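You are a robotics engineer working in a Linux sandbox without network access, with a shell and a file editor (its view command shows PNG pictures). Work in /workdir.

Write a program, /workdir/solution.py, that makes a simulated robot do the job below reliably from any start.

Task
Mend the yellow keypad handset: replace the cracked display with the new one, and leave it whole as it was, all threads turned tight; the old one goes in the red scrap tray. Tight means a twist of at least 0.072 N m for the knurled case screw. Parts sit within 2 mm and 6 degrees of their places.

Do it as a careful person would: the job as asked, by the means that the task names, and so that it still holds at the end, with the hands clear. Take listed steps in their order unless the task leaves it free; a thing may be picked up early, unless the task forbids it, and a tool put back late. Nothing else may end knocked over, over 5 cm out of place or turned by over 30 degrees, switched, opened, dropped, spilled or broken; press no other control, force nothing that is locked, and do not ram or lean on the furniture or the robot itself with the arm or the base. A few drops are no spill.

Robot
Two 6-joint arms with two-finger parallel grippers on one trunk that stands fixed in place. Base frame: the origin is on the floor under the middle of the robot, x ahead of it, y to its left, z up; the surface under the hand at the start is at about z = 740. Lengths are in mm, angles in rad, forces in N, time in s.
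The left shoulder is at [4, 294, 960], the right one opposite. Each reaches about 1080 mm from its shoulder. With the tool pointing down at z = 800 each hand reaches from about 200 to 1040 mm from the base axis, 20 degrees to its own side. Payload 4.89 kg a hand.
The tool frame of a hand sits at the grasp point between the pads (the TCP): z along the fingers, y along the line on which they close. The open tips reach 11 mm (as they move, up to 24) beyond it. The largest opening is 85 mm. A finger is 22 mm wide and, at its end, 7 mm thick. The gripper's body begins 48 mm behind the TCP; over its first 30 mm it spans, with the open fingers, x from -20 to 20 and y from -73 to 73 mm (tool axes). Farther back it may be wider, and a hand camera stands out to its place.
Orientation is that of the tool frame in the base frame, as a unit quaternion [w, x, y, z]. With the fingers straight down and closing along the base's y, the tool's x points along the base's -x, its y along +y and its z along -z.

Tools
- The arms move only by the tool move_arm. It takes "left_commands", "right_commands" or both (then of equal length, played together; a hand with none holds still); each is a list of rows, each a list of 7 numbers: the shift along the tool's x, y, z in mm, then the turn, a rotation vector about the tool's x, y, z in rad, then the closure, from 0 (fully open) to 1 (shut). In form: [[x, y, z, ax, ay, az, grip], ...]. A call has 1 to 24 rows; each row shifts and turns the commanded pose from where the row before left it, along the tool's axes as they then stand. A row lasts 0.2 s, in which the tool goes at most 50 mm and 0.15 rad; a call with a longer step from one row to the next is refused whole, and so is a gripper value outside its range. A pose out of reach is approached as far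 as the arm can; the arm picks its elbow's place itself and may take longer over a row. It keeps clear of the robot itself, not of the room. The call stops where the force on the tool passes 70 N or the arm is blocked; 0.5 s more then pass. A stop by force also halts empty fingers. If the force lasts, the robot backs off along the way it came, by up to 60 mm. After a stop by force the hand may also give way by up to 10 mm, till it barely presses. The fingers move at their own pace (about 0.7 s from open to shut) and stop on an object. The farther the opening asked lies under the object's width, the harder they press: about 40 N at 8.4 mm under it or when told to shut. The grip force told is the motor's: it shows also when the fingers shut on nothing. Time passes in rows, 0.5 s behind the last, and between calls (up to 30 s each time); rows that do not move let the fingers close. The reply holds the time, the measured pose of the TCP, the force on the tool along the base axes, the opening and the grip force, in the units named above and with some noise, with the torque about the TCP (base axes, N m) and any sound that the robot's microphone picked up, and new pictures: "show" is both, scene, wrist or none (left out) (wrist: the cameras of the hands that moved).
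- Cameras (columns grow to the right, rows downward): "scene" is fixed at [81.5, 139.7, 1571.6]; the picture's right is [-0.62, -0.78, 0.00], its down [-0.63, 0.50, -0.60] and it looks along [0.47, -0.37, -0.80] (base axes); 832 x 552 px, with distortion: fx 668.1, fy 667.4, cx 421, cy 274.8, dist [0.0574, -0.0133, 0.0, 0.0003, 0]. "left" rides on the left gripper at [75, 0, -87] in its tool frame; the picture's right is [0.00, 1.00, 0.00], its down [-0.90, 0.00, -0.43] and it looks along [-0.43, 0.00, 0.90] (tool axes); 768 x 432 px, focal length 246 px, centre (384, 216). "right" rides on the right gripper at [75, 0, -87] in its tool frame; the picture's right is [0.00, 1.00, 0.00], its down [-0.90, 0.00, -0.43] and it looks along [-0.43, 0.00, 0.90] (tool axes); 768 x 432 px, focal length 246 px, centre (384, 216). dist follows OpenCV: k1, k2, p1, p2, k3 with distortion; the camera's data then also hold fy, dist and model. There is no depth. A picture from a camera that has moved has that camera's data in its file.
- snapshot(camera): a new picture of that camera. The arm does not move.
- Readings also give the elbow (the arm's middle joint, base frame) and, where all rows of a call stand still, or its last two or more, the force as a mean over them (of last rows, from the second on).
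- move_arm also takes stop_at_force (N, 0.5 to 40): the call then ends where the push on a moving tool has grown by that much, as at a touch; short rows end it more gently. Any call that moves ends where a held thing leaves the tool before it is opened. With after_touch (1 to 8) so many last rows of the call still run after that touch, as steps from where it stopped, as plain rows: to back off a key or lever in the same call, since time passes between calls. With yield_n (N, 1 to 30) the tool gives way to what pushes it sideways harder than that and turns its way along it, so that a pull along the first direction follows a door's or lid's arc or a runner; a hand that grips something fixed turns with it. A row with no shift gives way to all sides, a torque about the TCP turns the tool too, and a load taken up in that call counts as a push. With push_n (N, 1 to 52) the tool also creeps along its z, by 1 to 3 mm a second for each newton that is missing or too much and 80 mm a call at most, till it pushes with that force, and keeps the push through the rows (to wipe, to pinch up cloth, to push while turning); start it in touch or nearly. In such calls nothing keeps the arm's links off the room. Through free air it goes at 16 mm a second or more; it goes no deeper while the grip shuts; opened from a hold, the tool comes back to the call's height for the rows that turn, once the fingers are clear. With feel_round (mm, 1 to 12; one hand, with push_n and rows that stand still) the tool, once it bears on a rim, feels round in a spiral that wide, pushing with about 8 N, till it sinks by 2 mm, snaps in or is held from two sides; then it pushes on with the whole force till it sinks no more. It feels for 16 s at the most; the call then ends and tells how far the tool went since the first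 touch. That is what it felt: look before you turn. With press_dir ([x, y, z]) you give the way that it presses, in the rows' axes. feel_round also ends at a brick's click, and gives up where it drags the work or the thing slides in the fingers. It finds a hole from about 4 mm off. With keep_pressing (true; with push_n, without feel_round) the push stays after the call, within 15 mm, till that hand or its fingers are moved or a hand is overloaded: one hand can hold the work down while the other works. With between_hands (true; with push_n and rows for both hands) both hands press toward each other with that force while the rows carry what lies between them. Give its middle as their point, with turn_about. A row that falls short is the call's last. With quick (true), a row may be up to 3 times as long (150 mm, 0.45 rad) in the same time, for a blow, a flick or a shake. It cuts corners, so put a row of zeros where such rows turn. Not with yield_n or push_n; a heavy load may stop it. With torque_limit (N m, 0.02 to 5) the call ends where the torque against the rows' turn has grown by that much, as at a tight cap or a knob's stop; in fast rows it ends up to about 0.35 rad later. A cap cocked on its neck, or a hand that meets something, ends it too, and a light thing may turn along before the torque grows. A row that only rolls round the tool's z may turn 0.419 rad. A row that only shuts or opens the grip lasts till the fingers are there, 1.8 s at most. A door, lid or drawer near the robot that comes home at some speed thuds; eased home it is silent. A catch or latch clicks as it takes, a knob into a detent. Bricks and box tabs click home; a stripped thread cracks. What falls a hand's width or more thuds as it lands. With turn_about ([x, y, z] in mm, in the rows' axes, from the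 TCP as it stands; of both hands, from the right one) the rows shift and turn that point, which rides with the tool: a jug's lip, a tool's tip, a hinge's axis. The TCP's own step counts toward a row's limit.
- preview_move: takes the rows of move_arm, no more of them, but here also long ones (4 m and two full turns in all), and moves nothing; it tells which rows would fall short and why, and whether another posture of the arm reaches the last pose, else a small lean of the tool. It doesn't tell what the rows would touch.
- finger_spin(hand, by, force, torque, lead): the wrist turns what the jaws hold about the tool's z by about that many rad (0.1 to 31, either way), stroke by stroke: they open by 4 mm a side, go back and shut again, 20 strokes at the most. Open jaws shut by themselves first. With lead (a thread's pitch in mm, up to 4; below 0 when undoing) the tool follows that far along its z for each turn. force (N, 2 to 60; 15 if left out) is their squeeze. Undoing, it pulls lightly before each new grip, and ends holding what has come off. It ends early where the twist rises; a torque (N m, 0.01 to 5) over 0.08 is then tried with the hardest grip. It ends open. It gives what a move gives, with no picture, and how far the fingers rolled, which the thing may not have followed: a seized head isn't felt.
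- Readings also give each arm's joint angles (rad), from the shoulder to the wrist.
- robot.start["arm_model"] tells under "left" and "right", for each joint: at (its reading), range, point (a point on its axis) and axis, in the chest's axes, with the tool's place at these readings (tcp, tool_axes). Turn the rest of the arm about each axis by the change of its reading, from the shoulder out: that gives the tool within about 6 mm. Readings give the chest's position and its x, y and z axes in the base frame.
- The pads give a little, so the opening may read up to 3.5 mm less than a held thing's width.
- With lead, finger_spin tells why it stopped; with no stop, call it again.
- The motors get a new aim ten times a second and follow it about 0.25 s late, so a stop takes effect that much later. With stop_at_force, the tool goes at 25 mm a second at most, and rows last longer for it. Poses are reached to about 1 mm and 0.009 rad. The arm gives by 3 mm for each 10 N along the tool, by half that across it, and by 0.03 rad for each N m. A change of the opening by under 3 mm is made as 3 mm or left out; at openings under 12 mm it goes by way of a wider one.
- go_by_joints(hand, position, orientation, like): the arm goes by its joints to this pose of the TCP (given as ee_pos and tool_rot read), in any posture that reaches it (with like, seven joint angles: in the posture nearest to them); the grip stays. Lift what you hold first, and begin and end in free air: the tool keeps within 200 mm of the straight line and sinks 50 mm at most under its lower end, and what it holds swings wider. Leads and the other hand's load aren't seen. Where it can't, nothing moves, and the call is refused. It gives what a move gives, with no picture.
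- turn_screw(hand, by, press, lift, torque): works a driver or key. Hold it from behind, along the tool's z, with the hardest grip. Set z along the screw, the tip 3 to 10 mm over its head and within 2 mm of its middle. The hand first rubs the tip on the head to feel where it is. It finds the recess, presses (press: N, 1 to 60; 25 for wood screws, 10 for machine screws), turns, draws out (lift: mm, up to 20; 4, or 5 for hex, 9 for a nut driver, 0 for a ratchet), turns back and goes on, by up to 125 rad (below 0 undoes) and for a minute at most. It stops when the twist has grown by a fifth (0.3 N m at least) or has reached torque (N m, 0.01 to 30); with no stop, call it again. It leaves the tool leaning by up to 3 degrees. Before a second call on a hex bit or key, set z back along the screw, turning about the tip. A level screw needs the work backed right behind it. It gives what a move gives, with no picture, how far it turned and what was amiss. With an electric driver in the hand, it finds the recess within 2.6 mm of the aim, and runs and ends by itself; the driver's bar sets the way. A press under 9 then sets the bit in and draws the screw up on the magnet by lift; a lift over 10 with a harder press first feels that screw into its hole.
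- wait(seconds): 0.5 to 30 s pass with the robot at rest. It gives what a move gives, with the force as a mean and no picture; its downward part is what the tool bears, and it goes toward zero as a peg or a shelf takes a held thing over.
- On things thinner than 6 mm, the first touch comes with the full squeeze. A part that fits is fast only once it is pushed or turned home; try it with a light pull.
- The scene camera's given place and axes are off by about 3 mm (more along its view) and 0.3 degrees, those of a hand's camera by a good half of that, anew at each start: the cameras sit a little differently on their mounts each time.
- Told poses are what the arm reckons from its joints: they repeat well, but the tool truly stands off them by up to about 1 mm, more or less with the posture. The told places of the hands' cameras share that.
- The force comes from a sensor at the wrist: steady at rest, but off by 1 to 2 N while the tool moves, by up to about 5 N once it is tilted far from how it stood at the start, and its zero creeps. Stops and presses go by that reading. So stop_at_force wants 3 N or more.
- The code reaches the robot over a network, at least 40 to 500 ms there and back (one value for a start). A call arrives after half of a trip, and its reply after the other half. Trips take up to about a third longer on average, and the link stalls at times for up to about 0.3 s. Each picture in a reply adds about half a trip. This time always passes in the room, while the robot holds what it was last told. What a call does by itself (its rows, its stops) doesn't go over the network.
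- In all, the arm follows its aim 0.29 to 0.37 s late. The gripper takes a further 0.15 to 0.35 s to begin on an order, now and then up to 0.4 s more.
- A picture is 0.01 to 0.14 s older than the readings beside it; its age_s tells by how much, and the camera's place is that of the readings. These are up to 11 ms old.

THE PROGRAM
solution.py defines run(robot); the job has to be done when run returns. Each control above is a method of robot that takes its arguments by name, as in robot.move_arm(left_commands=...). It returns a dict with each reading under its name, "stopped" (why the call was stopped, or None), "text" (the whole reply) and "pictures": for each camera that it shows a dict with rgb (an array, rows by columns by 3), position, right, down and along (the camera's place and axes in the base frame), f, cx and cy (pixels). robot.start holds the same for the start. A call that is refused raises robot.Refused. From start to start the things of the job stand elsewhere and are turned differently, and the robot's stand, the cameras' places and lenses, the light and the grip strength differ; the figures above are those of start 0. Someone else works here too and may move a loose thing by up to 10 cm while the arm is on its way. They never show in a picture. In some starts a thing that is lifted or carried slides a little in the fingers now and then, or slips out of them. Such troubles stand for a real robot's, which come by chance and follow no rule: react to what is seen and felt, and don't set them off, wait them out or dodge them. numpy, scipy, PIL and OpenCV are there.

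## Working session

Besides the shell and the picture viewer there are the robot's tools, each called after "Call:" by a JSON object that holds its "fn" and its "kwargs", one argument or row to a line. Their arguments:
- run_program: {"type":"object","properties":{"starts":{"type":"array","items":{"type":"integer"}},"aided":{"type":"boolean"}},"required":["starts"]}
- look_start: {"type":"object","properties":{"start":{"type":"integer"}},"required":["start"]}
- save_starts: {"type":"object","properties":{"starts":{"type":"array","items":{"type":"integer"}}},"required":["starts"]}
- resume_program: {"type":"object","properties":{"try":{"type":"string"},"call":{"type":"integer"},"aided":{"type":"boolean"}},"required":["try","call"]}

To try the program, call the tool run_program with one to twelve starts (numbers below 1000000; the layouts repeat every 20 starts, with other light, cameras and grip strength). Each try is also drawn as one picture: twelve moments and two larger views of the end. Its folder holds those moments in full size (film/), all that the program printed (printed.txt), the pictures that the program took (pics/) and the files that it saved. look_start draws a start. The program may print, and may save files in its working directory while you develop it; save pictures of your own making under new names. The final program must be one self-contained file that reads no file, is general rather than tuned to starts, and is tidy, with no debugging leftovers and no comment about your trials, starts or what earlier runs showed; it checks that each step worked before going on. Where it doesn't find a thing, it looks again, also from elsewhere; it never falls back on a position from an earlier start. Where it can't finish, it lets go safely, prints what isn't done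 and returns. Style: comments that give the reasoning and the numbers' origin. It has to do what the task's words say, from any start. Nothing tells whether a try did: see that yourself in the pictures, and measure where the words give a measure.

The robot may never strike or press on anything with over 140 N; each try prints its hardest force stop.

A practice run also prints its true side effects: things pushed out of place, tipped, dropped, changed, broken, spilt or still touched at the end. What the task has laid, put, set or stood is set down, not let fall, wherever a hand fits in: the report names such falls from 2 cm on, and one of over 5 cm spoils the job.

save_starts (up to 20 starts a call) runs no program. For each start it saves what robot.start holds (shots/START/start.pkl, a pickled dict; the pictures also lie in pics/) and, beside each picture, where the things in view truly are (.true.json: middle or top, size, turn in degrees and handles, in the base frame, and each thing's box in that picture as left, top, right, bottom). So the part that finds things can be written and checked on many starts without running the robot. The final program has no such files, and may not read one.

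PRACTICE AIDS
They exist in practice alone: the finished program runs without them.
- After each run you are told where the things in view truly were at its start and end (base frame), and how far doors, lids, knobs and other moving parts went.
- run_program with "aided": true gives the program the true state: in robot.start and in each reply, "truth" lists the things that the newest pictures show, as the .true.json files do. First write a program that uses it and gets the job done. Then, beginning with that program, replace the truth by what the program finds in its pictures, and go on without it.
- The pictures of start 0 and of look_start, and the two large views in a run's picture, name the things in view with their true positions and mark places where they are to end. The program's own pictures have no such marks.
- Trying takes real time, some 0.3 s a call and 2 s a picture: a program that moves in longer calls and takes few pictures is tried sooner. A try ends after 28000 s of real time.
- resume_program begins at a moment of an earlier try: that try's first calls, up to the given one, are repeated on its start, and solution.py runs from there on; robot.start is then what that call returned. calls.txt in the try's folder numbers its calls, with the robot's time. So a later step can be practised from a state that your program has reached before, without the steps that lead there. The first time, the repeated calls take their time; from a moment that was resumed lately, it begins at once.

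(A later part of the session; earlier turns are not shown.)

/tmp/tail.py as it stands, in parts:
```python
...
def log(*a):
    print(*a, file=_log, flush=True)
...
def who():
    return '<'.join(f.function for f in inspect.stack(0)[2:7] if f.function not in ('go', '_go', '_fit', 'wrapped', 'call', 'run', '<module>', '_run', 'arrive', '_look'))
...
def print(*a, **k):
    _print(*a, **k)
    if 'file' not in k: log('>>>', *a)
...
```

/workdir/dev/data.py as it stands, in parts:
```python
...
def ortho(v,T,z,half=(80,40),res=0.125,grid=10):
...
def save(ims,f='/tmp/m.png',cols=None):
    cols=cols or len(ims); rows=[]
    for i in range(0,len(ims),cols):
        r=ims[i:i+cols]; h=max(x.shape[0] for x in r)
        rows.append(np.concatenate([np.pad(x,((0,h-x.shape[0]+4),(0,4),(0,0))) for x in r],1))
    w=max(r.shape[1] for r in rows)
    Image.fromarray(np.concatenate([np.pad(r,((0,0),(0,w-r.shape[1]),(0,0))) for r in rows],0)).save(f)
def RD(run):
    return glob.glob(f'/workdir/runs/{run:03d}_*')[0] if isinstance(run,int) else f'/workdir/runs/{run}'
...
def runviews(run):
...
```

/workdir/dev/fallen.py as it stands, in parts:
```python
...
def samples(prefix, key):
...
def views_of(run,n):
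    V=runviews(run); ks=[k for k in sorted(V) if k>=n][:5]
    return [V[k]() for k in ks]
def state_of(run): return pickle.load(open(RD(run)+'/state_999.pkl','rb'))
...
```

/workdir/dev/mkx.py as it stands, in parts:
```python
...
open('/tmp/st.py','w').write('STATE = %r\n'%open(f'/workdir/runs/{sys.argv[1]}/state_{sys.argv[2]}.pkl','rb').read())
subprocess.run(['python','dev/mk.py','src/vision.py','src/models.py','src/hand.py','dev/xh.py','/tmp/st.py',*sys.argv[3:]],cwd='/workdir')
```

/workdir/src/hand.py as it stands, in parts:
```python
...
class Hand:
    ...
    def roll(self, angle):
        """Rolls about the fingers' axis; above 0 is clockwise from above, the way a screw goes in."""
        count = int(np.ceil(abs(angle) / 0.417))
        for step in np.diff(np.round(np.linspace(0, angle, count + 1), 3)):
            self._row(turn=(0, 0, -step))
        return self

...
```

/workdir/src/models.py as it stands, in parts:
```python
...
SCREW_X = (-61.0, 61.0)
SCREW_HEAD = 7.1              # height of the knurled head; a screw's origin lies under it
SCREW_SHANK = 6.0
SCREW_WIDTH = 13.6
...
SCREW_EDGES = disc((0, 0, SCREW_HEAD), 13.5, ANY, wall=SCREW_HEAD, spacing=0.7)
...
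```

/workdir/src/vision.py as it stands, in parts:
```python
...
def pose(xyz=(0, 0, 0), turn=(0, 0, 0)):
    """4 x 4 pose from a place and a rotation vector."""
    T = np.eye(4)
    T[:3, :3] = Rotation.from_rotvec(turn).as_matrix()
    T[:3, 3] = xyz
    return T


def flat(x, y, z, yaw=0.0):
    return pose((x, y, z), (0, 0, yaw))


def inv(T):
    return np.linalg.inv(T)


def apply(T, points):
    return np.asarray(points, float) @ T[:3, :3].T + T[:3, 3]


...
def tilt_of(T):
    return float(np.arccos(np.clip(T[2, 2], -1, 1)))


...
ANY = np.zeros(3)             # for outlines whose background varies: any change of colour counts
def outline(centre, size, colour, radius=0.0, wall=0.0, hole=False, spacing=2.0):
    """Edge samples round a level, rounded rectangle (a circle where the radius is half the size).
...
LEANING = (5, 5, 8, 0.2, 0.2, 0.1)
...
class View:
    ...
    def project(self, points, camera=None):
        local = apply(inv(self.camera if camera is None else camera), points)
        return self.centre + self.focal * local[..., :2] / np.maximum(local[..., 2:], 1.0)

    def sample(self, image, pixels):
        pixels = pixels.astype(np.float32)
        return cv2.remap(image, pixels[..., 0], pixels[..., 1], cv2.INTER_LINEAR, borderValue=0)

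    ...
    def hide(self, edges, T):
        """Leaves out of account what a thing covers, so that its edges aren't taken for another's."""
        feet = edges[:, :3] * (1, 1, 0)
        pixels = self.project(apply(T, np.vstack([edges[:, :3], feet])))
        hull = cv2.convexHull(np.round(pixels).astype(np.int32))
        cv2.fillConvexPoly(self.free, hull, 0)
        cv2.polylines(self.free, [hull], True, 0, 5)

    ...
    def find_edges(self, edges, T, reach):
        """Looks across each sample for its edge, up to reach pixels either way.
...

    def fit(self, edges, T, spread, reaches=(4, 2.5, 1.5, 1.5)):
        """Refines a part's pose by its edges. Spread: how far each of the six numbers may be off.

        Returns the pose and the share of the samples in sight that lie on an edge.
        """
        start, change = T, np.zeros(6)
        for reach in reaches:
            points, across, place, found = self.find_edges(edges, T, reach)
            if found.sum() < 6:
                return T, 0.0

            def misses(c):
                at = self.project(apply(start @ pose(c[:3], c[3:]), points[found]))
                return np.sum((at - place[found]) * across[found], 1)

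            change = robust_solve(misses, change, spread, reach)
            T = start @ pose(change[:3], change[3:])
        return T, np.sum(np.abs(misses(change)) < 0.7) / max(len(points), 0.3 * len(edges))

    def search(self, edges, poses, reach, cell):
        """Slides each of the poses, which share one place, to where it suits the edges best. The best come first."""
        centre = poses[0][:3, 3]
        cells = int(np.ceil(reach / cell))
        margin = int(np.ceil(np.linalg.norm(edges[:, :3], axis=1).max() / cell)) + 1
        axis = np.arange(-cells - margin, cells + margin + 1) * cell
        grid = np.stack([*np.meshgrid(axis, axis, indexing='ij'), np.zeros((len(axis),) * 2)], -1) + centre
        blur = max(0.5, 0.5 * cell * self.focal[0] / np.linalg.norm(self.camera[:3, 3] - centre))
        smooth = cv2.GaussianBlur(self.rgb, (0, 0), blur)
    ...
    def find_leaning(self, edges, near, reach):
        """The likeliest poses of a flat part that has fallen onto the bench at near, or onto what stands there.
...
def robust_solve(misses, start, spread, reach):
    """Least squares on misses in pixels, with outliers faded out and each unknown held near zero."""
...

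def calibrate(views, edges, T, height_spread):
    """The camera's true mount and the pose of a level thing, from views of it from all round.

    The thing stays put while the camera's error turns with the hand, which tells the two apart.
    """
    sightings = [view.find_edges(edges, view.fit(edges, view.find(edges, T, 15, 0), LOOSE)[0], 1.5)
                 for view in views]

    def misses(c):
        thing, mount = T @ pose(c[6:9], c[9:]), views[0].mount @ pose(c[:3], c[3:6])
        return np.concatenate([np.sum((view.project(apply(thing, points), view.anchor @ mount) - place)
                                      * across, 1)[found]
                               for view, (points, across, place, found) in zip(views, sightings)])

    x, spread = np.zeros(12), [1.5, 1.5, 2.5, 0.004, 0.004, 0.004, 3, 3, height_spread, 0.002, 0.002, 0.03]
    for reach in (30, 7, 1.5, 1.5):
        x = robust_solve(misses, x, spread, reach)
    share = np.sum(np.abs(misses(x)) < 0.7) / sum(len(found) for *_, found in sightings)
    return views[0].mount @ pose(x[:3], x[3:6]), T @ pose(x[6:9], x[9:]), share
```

View /tmp/m.png

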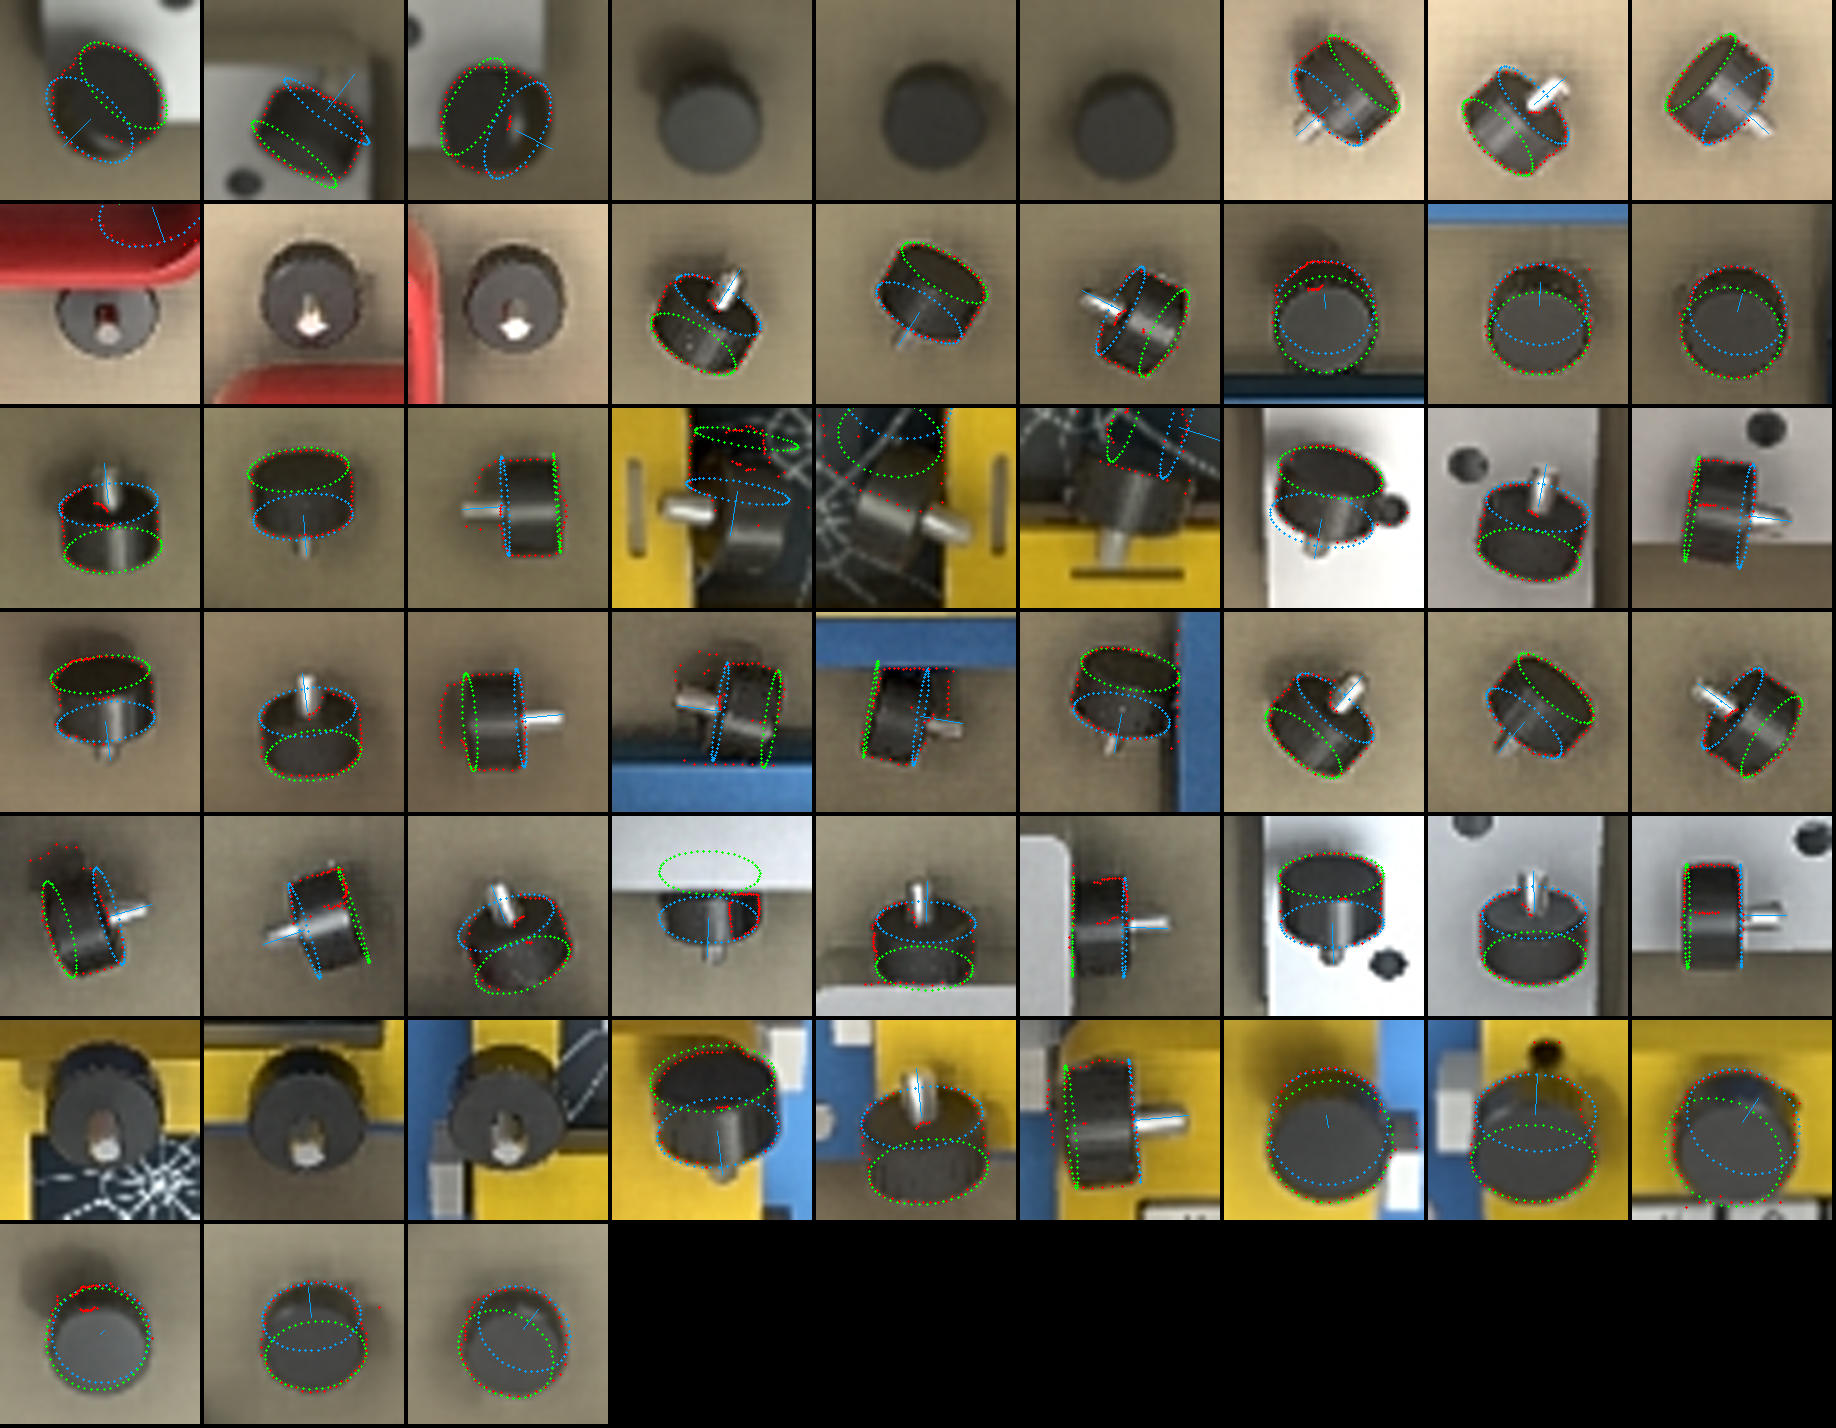

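```bash
cd /workdir/dev; cat > t_clip.py <<'EOF'
from fallen import *
run='052_start68'; V=runviews(run); S=state_of(run); H=S['things']['handset'][0]; B=S['things']['spares board'][0]; Tr=S['things']['scrap tray'][0]
ks=sorted(V); print([(k,V[k].who[-30:]) for k in ks][:8])
ims=[]
for z in (-4,):
    for k in ks[1:4]:
        ims.append(ortho(V[k](),H,z,half=(90,52),res=0.25))
n=[s for s in samples('052','new display') if s[0]==run][0][1]
v=views_of(run,n)
ims.append(ortho(v[0],B@flat(-100,-60,0),12,half=(50,40),res=0.25))
ims.append(ortho(v[1],B@flat(-100,-60,0),12,half=(50,40),res=0.25))
n=[s for s in samples('052','cracked') if s[0]==run][0][1]
v=views_of(run,n)
ims.append(ortho(v[1],Tr,22,half=(70,80),res=0.25))
save(ims,cols=3)
EOF
python t_clip.py
```

```text
[(3, 'look<look<survey<find_handset'), (5, 'look<look<gauge<find_handset'), (7, 'look<look<gauge<find_handset'), (9, 'look<look<gauge<find_handset'), (15, 'look<look<survey<find_fixtures'), (17, 'look<look<visit<unscrew'), (36, '<_run_code<_run_module_as_main'), (38, 'look<look<survey_fallen')]
```

View /tmp/m.png

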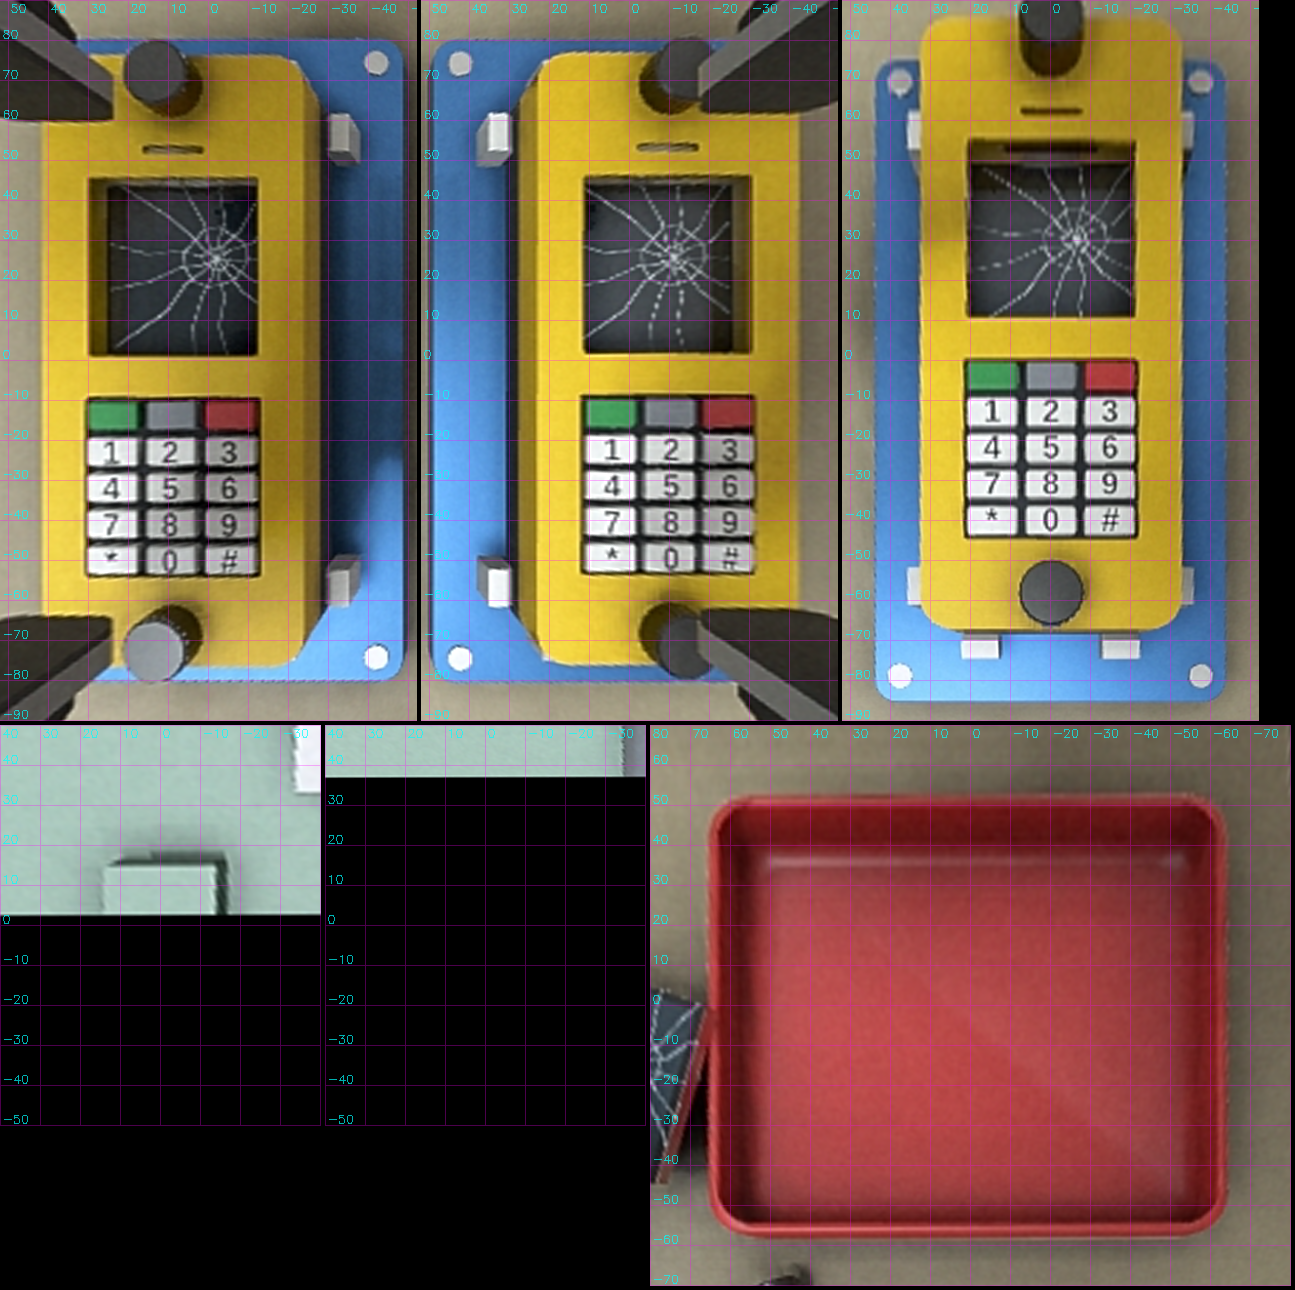

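```bash
cd /workdir; python - <<'EOF'
s=open('src/vision.py').read()
a=s.index('    def fit(self'); b=s.index('    def search(self')
s=s[:a]+'''    def fit(self, edges, T, spread):
        return fit([self], edges, T, spread)

'''+s[b:]
a=s.index('def calibrate')
s=s[:a]+'''def edge_misses(view, sighting, T, camera=None):
    """By how many pixels the samples of a thing at T miss the edges that were found for them."""
    points, across, place, found = sighting
    return np.sum((view.project(apply(T, points), camera) - place) * across, 1)[found]


def fit(views, edges, T, spread, reaches=(4, 2.5, 1.5, 1.5)):
    """Refines a thing's pose by its edges. Spread: how far each of the six numbers may be off.

    Returns the pose and the share of the samples in sight that lie on an edge.
    """
    start, change = T, np.zeros(6)

    def misses(c):
        return np.concatenate([edge_misses(*pair, start @ pose(c[:3], c[3:])) for pair in zip(views, sightings)])

    for reach in reaches:
        sightings = [view.find_edges(edges, T, reach) for view in views]
        if len(misses(change)) < 6:
            return T, 0.0
        change = robust_solve(misses, change, spread, reach)
        T = start @ pose(change[:3], change[3:])
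    in_sight = sum(len(found) for *_, found in sightings)
    return T, np.sum(np.abs(misses(change)) < 0.7) / max(in_sight, 0.3 * len(edges) * len(views))


'''+s[a:]
s=s.replace('''        return np.concatenate([np.sum((view.project(apply(thing, points), view.anchor @ mount) - place)
                                      * across, 1)[found]
                               for view, (points, across, place, found) in zip(views, sightings)])
''','''        return np.concatenate([edge_misses(view, sighting, thing, view.anchor @ mount)
                               for view, sighting in zip(views, sightings)])
''')
open('src/vision.py','w').write(s)
s=open('src/models.py').read()
s+='''
# What stands in the fingers' way, as boxes: x and y of the middle, height of the top, length, width.
HANDSET_BOXES = [(0, 0, 0, 136, 58), (0, 0, -13.9, 172, 94), *[(x, 0, 10, 10, 10) for x in SCREW_X],
                 *[(x, 0, -3, 10, 72) for x in (-57, 57)], *[(0, y, -3, 150, 10) for y in (-17.5, 17.5)]]
BOARD_BOXES = [(0, 0, 5, 290, 200), (55, 50, 19, 112, 30), (73, -50, 16, 94, 32), (-100, 50, 12, 28, 28),
               (-30, -50, 12, 8, 18), (-100, -60, 12, 28, 28)]
BLOCK_BOXES = [(0, 0, 12, 34, 76)]
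TRAY_BOXES = [(0, 0, 4, 110, 130), *[(x, 0, 22, 7, 130) for x in (-51.5, 51.5)],
              *[(0, y, 22, 110, 7) for y in (-61.5, 61.5)]]
'''
open('src/models.py','w').write(s)
EOF
cat > src/lost.py <<'EOF'
from vision import *
from models import *

# --------------------------------------------------------------------------- parts that have fallen

WAYS = np.array([(np.cos(t), np.sin(t)) for t in np.linspace(0, 2 * np.pi, 48, endpoint=False)])


def plate_poses(views, edges, near, reach):
    """Poses that a fallen flat part may have, each with the share of its edges that fit."""
    return [fit(views, edges, T, LEANING, (7, 4, 2.5, 1.5, 1.5))
            for view in views for T in view.find_leaning(edges, near, reach)]


def dark_spots(views, ground, near, reach):
    """The points just above the ground at which the views agree on a dark thing of a screw head's size."""
    axis = np.arange(-reach, reach, 1.0)
    grid = np.stack(np.broadcast_arrays(near[0, 3] + axis[:, None], near[1, 3] + axis, 0), -1)
    floor, spots = ground(grid), []
    # The head's middle lies 3.5 to 9.5 mm high. Each level is searched as a whole, so that its steps don't count as edges.
    for level in np.unique(np.round(floor / 4) * 4):
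        for rise in (4, 8):
            scores = []
            for view in views:
                pixels = view.project(grid + (0, 0, level + rise))
                # Opening wipes out the bright shank and the glints.
                light = cv2.morphologyEx(view.sample(view.rgb, pixels).max(2), cv2.MORPH_OPEN, np.ones((5, 5)))
                gx, gy = np.gradient(cv2.GaussianBlur(np.log(light + 0.1), (0, 0), 1.5))
                slope = (gx + 1j * gy) * (view.sample(view.free, pixels) > 0.99) / (np.hypot(gx, gy) + 0.03)
                scores.append(np.mean([(complex(x, -y) * np.roll(slope, (-round(7 * x), -round(7 * y)), (0, 1))).real
                                       for x, y in WAYS[::3]], 0))
            score = np.mean(scores, 0) * (cv2.erode(floor, np.ones((5, 5))) < level + 2) * (cv2.dilate(floor, np.ones((5, 5))) >= level - 2)
            for i, j in np.argwhere((score == cv2.dilate(score, np.ones((15, 15)))) & (score > 0.2)):
                spots.append((score[i, j], grid[i, j] + (0, 0, level + rise)))
    return sorted(spots, key=lambda spot: -spot[0])[:8]


def dark_outline(view, centre):
    """The pixels at which the dark spot round that point ends."""
    size = SCREW_WIDTH / 2 * view.focal[0] / np.linalg.norm(view.camera[:3, 3] - centre)
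    rays = view.project(centre) + WAYS[:, None] * np.arange(0.25 * size, 1.6 * size, 0.25)[:, None]
    light = view.sample(view.rgb, rays).max(2)
    # The first steep rise counts, not a brighter edge beyond it.
    rise = (light[:, 8:] - light[:, :-8]) / (np.maximum.accumulate(light, 1)[:, :-8] + 0.01)
    edge = rays[np.arange(len(WAYS)), rise.argmax(1) + 4]
    return edge[view.sample(view.free, edge[None])[0] > 0.99]


def shank_sign(views, centre, axis):
    """How clearly a thin bright or dark line runs from the head along the axis."""
    ridges = []
    for view in views:
        side = np.cross(axis, view.camera[:3, 3] - centre)
        line = centre + np.outer(SCREW_HEAD / 2 + SCREW_SHANK * np.linspace(0.4, 0.9, 4), axis)
        lines = line + np.outer((-3, 0, 3), side / np.linalg.norm(side))[:, None]
        left, mid, right = view.sample(view.rgb, view.project(lines))
        ridges.append(np.abs(mid - np.clip(mid, np.minimum(left, right), np.maximum(left, right))).mean())
    return np.mean(ridges)


def screw_pose(views, centre):
    """The pose of a screw that lies anyhow, by its head's outlines, and the share of them that fit."""
    rims = np.vstack([np.c_[WAYS * SCREW_WIDTH / 2, np.full(len(WAYS), z)] for z in (-SCREW_HEAD / 2, SCREW_HEAD / 2)])

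    def refine(start):
        outlines = [dark_outline(view, start[:3, 3]) for view in views]

        def misses(c):
            # How far each point lies outside the rims' hull, which is the most in any direction.
            T = start @ pose(c[:3], (c[3], c[4], 0))
            return np.concatenate([np.max(points @ WAYS.T - np.max(view.project(apply(T, rims)) @ WAYS.T, 0), 1)
                                   for view, points in zip(views, outlines)])

        c = np.zeros(5)
        for reach in (4, 2):
            c = robust_solve(misses, c, (3, 3, 3, 0.5, 0.5), reach)
        return start @ pose(c[:3], (c[3], c[4], 0)), np.sum(np.maximum(1 - np.abs(misses(c)) / 2, 0)) / len(WAYS) / len(views)

    turns = [(0, 0), *(0.8 * WAYS[::8]), *(1.57 * WAYS[:24:6])]
    T, _ = max((refine(pose(centre, (*turn, 0))) for turn in turns), key=lambda result: result[1])
    T, share = refine(T)
    centre, axis = T[:3, 3], T[:3, 2]
    # A shank that points down may be hidden, so that is assumed unless it shows at the other end.
    if shank_sign(views, centre, axis) > shank_sign(views, centre, -axis) + 0.04 * axis[2]:
        T = T @ pose(turn=(np.pi, 0, 0))
    return T @ flat(0, 0, -SCREW_HEAD / 2), share
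EOF
cat > dev/t_screw.py <<'EOF'
from fallen import *
from lost import *
import time
from multiprocessing import Pool
def mkground(S,twin):
    th=S['things']; L=[(th['handset'][0],HANDSET_BOXES),(th['spares board'][0],BOARD_BOXES),(th['screw block'][0],BLOCK_BOXES),(th['scrap tray'][0],TRAY_BOXES),(th['handset'][0],[(0,0,11.5,136,58)])]
    def ground(p):
        g=np.full(p.shape[:-1],S['bench'])
        for T,bs in L:
            q=apply(inv(T),p)
            for x,y,z,l,w in bs: g=np.where((abs(q[...,0]-x)<l/2)&(abs(q[...,1]-y)<w/2),np.maximum(g,z+T[2,3]),g)
        return g
    return ground
def one(a):
    run,n,name,t,tw=a
    vs=views_of(run,n)[2:]; S=state_of(run); b=S['bench']; c=np.array(t['centre'])
    t0=time.time()
    for v in vs:
        if tw is None: v.hide(SCREW_EDGES,S['things']['upper screw'][0])
        else: v.hide(outline((0,0,14),(18,18),ANY,9),flat(*tw)@flat(0,0,-7))
    sp=dark_spots(vs,mkground(S,None),flat(*(c+(20,-30,0))),130); t1=time.time()
    R=[screw_pose(vs,p) for q,p in sp]
    txt='%s %s %s t%d '%(run[-2:]+run[:3],name[0],c,t['tilt'])
    d=[np.linalg.norm(apply(T,(0,0,0.5))-c) for T,_ in R]
    txt+=' '.join('%s%.2f/%.2f'%('*' if dd<4 else '',q,r[1]) for (q,p),r,dd in zip(sp,R,d))
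    ims=[]
    if R:
        i=int(np.argmax([r[1]+0.5*q for r,(q,p) in zip(R,sp)])); T=R[i][0]
        txt+=' -> d=%s tilt %.0f  %.1f+%.1fs'%((apply(T,(0,0,0.5))-c).round(1),np.degrees(tilt_of(T)),t1-t0,time.time()-t1)
        for v in vs:
            u=v.project(T[:3,3]).astype(int); r=20; s=4
            im=cv2.resize(np.pad(v.raw,((r,r),(r,r),(0,0)))[u[1]:u[1]+2*r,u[0]:u[0]+2*r],None,fx=s,fy=s,interpolation=cv2.INTER_CUBIC)
            f=lambda p:tuple(np.round((p-u+r+0.5)*s-0.5).astype(int))
            for z in (0,7.1):
                for p_ in v.project(apply(T,np.c_[WAYS*6.8,np.full(48,z)])): cv2.circle(im,f(p_),1,(0,255,0) if z else (0,160,255),-1)
            cv2.line(im,f(v.project(apply(T,(0,0,0)))),f(v.project(apply(T,(0,0,-6)))),(0,160,255),1)
            ims.append(im)
    return txt,ims
if __name__=='__main__':
    A=[]
    for pre in sys.argv[1:]:
        for run,n,name,t in samples(pre,'screw'):
            tw=None
            if name=='upper screw':
                o=[eval(re.search(r'(\{.*\})',l).group(1))['centre'] for l in open(RD(run)+'/printed.txt') if l.startswith('FALLEN lower')]
                tw=o[0] if o else (0,0,0)
            A.append((run,n,name,t,tw))
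    ims=[]
    for txt,im in Pool(2).map(one,A): print(txt); ims+=im
    save(ims,cols=12)
EOF
cd dev; OMP_NUM_THREADS=1 python t_screw.py 051 052 2>&1 | cut -c1-220
```

```text
62051 l [ 599. -350.  747.] t180 0.53/0.60 0.51/0.60 0.44/0.26 0.44/0.26 0.44/0.28 0.42/0.25 0.40/0.27 0.39/0.21 -> d=[-43.9  89.5   0.3] tilt 91  0.3+0.6s
62051 u [ 555. -261.  747.] t90 *0.80/0.81 *0.77/0.81 0.57/0.40 0.57/0.40 0.56/0.45 0.56/0.45 0.53/0.31 0.53/0.22 -> d=[0.3 0.3 0.1] tilt 90  0.3+0.6s
63051 l [ 565. -310.  747.] t180 *0.75/0.71 *0.59/0.71 0.50/0.30 0.50/0.30 0.50/0.32 0.47/0.32 0.44/0.42 0.39/0.30 -> d=[-0.  -0.3 -0.2] tilt 179  0.3+0.6s
65051 u [ 630. -291.  745.] t48 *0.78/0.76 *0.77/0.77 0.49/0.57 0.48/0.55 0.44/0.35 0.44/0.47 0.42/0.32 0.42/0.27 -> d=[-0.2 -0.3  0.6] tilt 51  0.3+0.6s
66051 l [ 539. -445.  759.] t0 *0.74/0.76 *0.63/0.74 0.43/0.22 0.43/0.23 0.40/0.32 0.40/0.43 0.40/0.33 0.39/0.27 -> d=[ 0.8  0.2 -0.7] tilt 5  0.3+0.6s
66051 u [ 636. -364.  747.] t11 *0.62/0.74 0.62/0.31 0.58/0.43 0.55/0.71 0.53/0.52 0.53/0.45 0.50/0.53 0.47/0.31 -> d=[ 0.4 -1.1  0.3] tilt 24  0.3+0.6s
69051 u [ 652. -299.  747.] t90 *0.75/0.79 *0.74/0.79 0.50/0.42 0.49/0.45 0.47/0.26 0.46/0.48 0.44/0.35 0.43/0.33 -> d=[-0.2  0.2 -0.3] tilt 91  0.3+0.6s
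70051 u [ 608. -339.  747.] t90 *0.78/0.76 *0.75/0.76 0.46/0.36 0.46/0.43 0.45/0.45 0.44/0.45 0.44/0.38 0.42/0.41 -> d=[-0.6  0.4 -0.4] tilt 90  0.3+0.6s
71051 u [ 566. -331.  747.] t0 *0.52/0.75 *0.52/0.74 0.47/0.45 0.47/0.30 0.47/0.30 0.44/0.30 0.42/0.32 0.40/0.40 -> d=[ 0.3 -0.1 -0.8] tilt 2  0.3+0.6s
60052 l [ 445. -326.  757.] t48 *0.80/0.65 *0.71/0.64 0.53/0.41 0.53/0.41 0.51/0.30 0.50/0.49 0.50/0.49 *0.47/0.53 -> d=[1.7 0.1 2.7] tilt 76  0.3+0.5s
60052 u [ 479. -303.  747.] t0 *0.69/0.75 *0.64/0.69 0.47/0.42 0.47/0.42 0.46/0.34 0.46/0.31 0.45/0.32 0.44/0.45 -> d=[ 1.8 -0.1  0.6] tilt 7  0.3+0.5s
61052 l [ 630. -328.  747.] t90 *0.78/0.82 *0.75/0.82 0.57/0.27 0.57/0.27 0.53/0.32 0.51/0.24 0.49/0.29 0.42/0.41 -> d=[-0.1 -0.2  0.1] tilt 90  0.3+0.6s
61052 u [ 735. -365.  747.] t180 *0.57/0.52 0.53/0.41 *0.51/0.52 0.48/0.32 0.48/0.32 0.47/0.36 0.46/0.39 0.45/0.40 -> d=[-0.   0.2  0.8] tilt 175  0.3+0.6s
62052 l [ 557. -334.  747.] t90 *0.80/0.77 *0.76/0.78 0.46/0.42 0.45/0.47 0.45/0.32 0.45/0.27 0.45/0.27 0.44/0.23 -> d=[ 0.4 -0.3 -0.1] tilt 90  0.3+0.5s
62052 u [ 669. -321.  747.] t0 *0.57/0.77 *0.56/0.77 0.55/0.45 0.54/0.41 0.49/0.45 0.47/0.50 0.46/0.45 0.45/0.42 -> d=[ 0.6 -0.2 -0.2] tilt 2  0.3+0.6s
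63052 l [ 563. -299.  747.] t90 *0.79/0.73 *0.77/0.73 0.51/0.33 0.51/0.33 0.50/0.26 0.48/0.36 0.41/0.39 0.41/0.37 -> d=[-0.6 -0.3 -0.9] tilt 94  0.3+0.6s
63052 u [ 673. -210.  774.] t107 0.62/0.37 0.59/0.40 0.51/0.38 0.49/0.40 0.44/0.34 0.42/0.30 0.41/0.44 0.40/0.47 -> d=[-3.8 14.   3.4] tilt 131  0.2+0.6s
66052 l [ 544. -444.  759.] t90 *0.74/0.73 *0.70/0.74 0.46/0.27 0.44/0.30 0.44/0.30 0.44/0.46 0.44/0.46 0.41/0.22 -> d=[ 0.6  0.3 -0.1] tilt 91  0.3+0.5s
66052 u [ 629. -397.  747.] t90 *0.78/0.72 *0.73/0.72 0.48/0.40 0.46/0.53 0.45/0.31 0.44/0.44 0.44/0.24 0.44/0.29 -> d=[0.3 0.5 0.2] tilt 90  0.3+0.6s
67052 l [ 726. -315.  747.] t90 *0.69/0.64 *0.68/0.64 0.56/0.38 0.54/0.28 0.48/0.51 0.45/0.41 0.45/0.33 0.43/0.46 -> d=[-0.6 -0.3 -0.4] tilt 91  0.3+0.6s
67052 u [ 615. -316.  747.] t90 *0.78/0.78 *0.78/0.78 0.53/0.23 0.53/0.23 0.50/0.21 0.50/0.40 0.47/0.44 0.47/0.29 -> d=[-0.7 -0.8 -1. ] tilt 90  0.3+0.6s
68052 l [ 652. -339.  747.] t90 *0.68/0.63 *0.66/0.64 0.47/0.43 0.46/0.44 0.44/0.34 0.42/0.42 0.42/0.40 0.42/0.33 -> d=[ 0.7 -0.4 -0.2] tilt 85  0.3+0.5s
68052 u [ 583. -315.  747.] t90 *0.71/0.67 *0.60/0.68 *0.52/0.65 *0.44/0.67 *0.44/0.67 0.44/0.42 0.43/0.25 0.42/0.47 -> d=[ 0.5 -0.1 -0.5] tilt 86  0.3+0.6s
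69052 l [ 543. -351.  759.] t90 *0.72/0.78 *0.72/0.78 0.47/0.29 0.45/0.34 0.45/0.34 0.43/0.44 0.43/0.44 0.41/0.24 -> d=[-0.3  0.2 -0.6] tilt 91  0.2+0.6s
69052 u [ 667. -235.  780.] t180 0.56/0.36 *0.54/0.62 0.53/0.53 0.53/0.39 0.52/0.36 0.47/0.36 *0.47/0.62 0.47/0.37 -> d=[-0.1 -0.6  0.2] tilt 175  0.2+0.5s
70052 l [ 572. -281.  780.] t90 *0.79/0.64 *0.70/0.65 0.54/0.35 0.47/0.36 0.46/0.48 0.46/0.30 0.45/0.29 0.45/0.38 -> d=[-0.1  0.4 -0.8] tilt 87  0.3+0.5s
71052 l [ 573. -215.  780.] t0 *0.69/0.70 *0.59/0.65 0.58/0.34 0.57/0.38 0.50/0.40 0.50/0.40 0.46/0.46 0.46/0.40 -> d=[ 0.2  0.7 -0.2] tilt 18  0.4+0.6s
71052 u [ 571. -310.  747.] t0 *0.69/0.83 *0.63/0.80 0.47/0.29 0.47/0.29 0.46/0.45 0.45/0.25 0.42/0.29 0.39/0.34 -> d=[ 0.5 -0.  -0.3] tilt 4  0.3+0.6s
```

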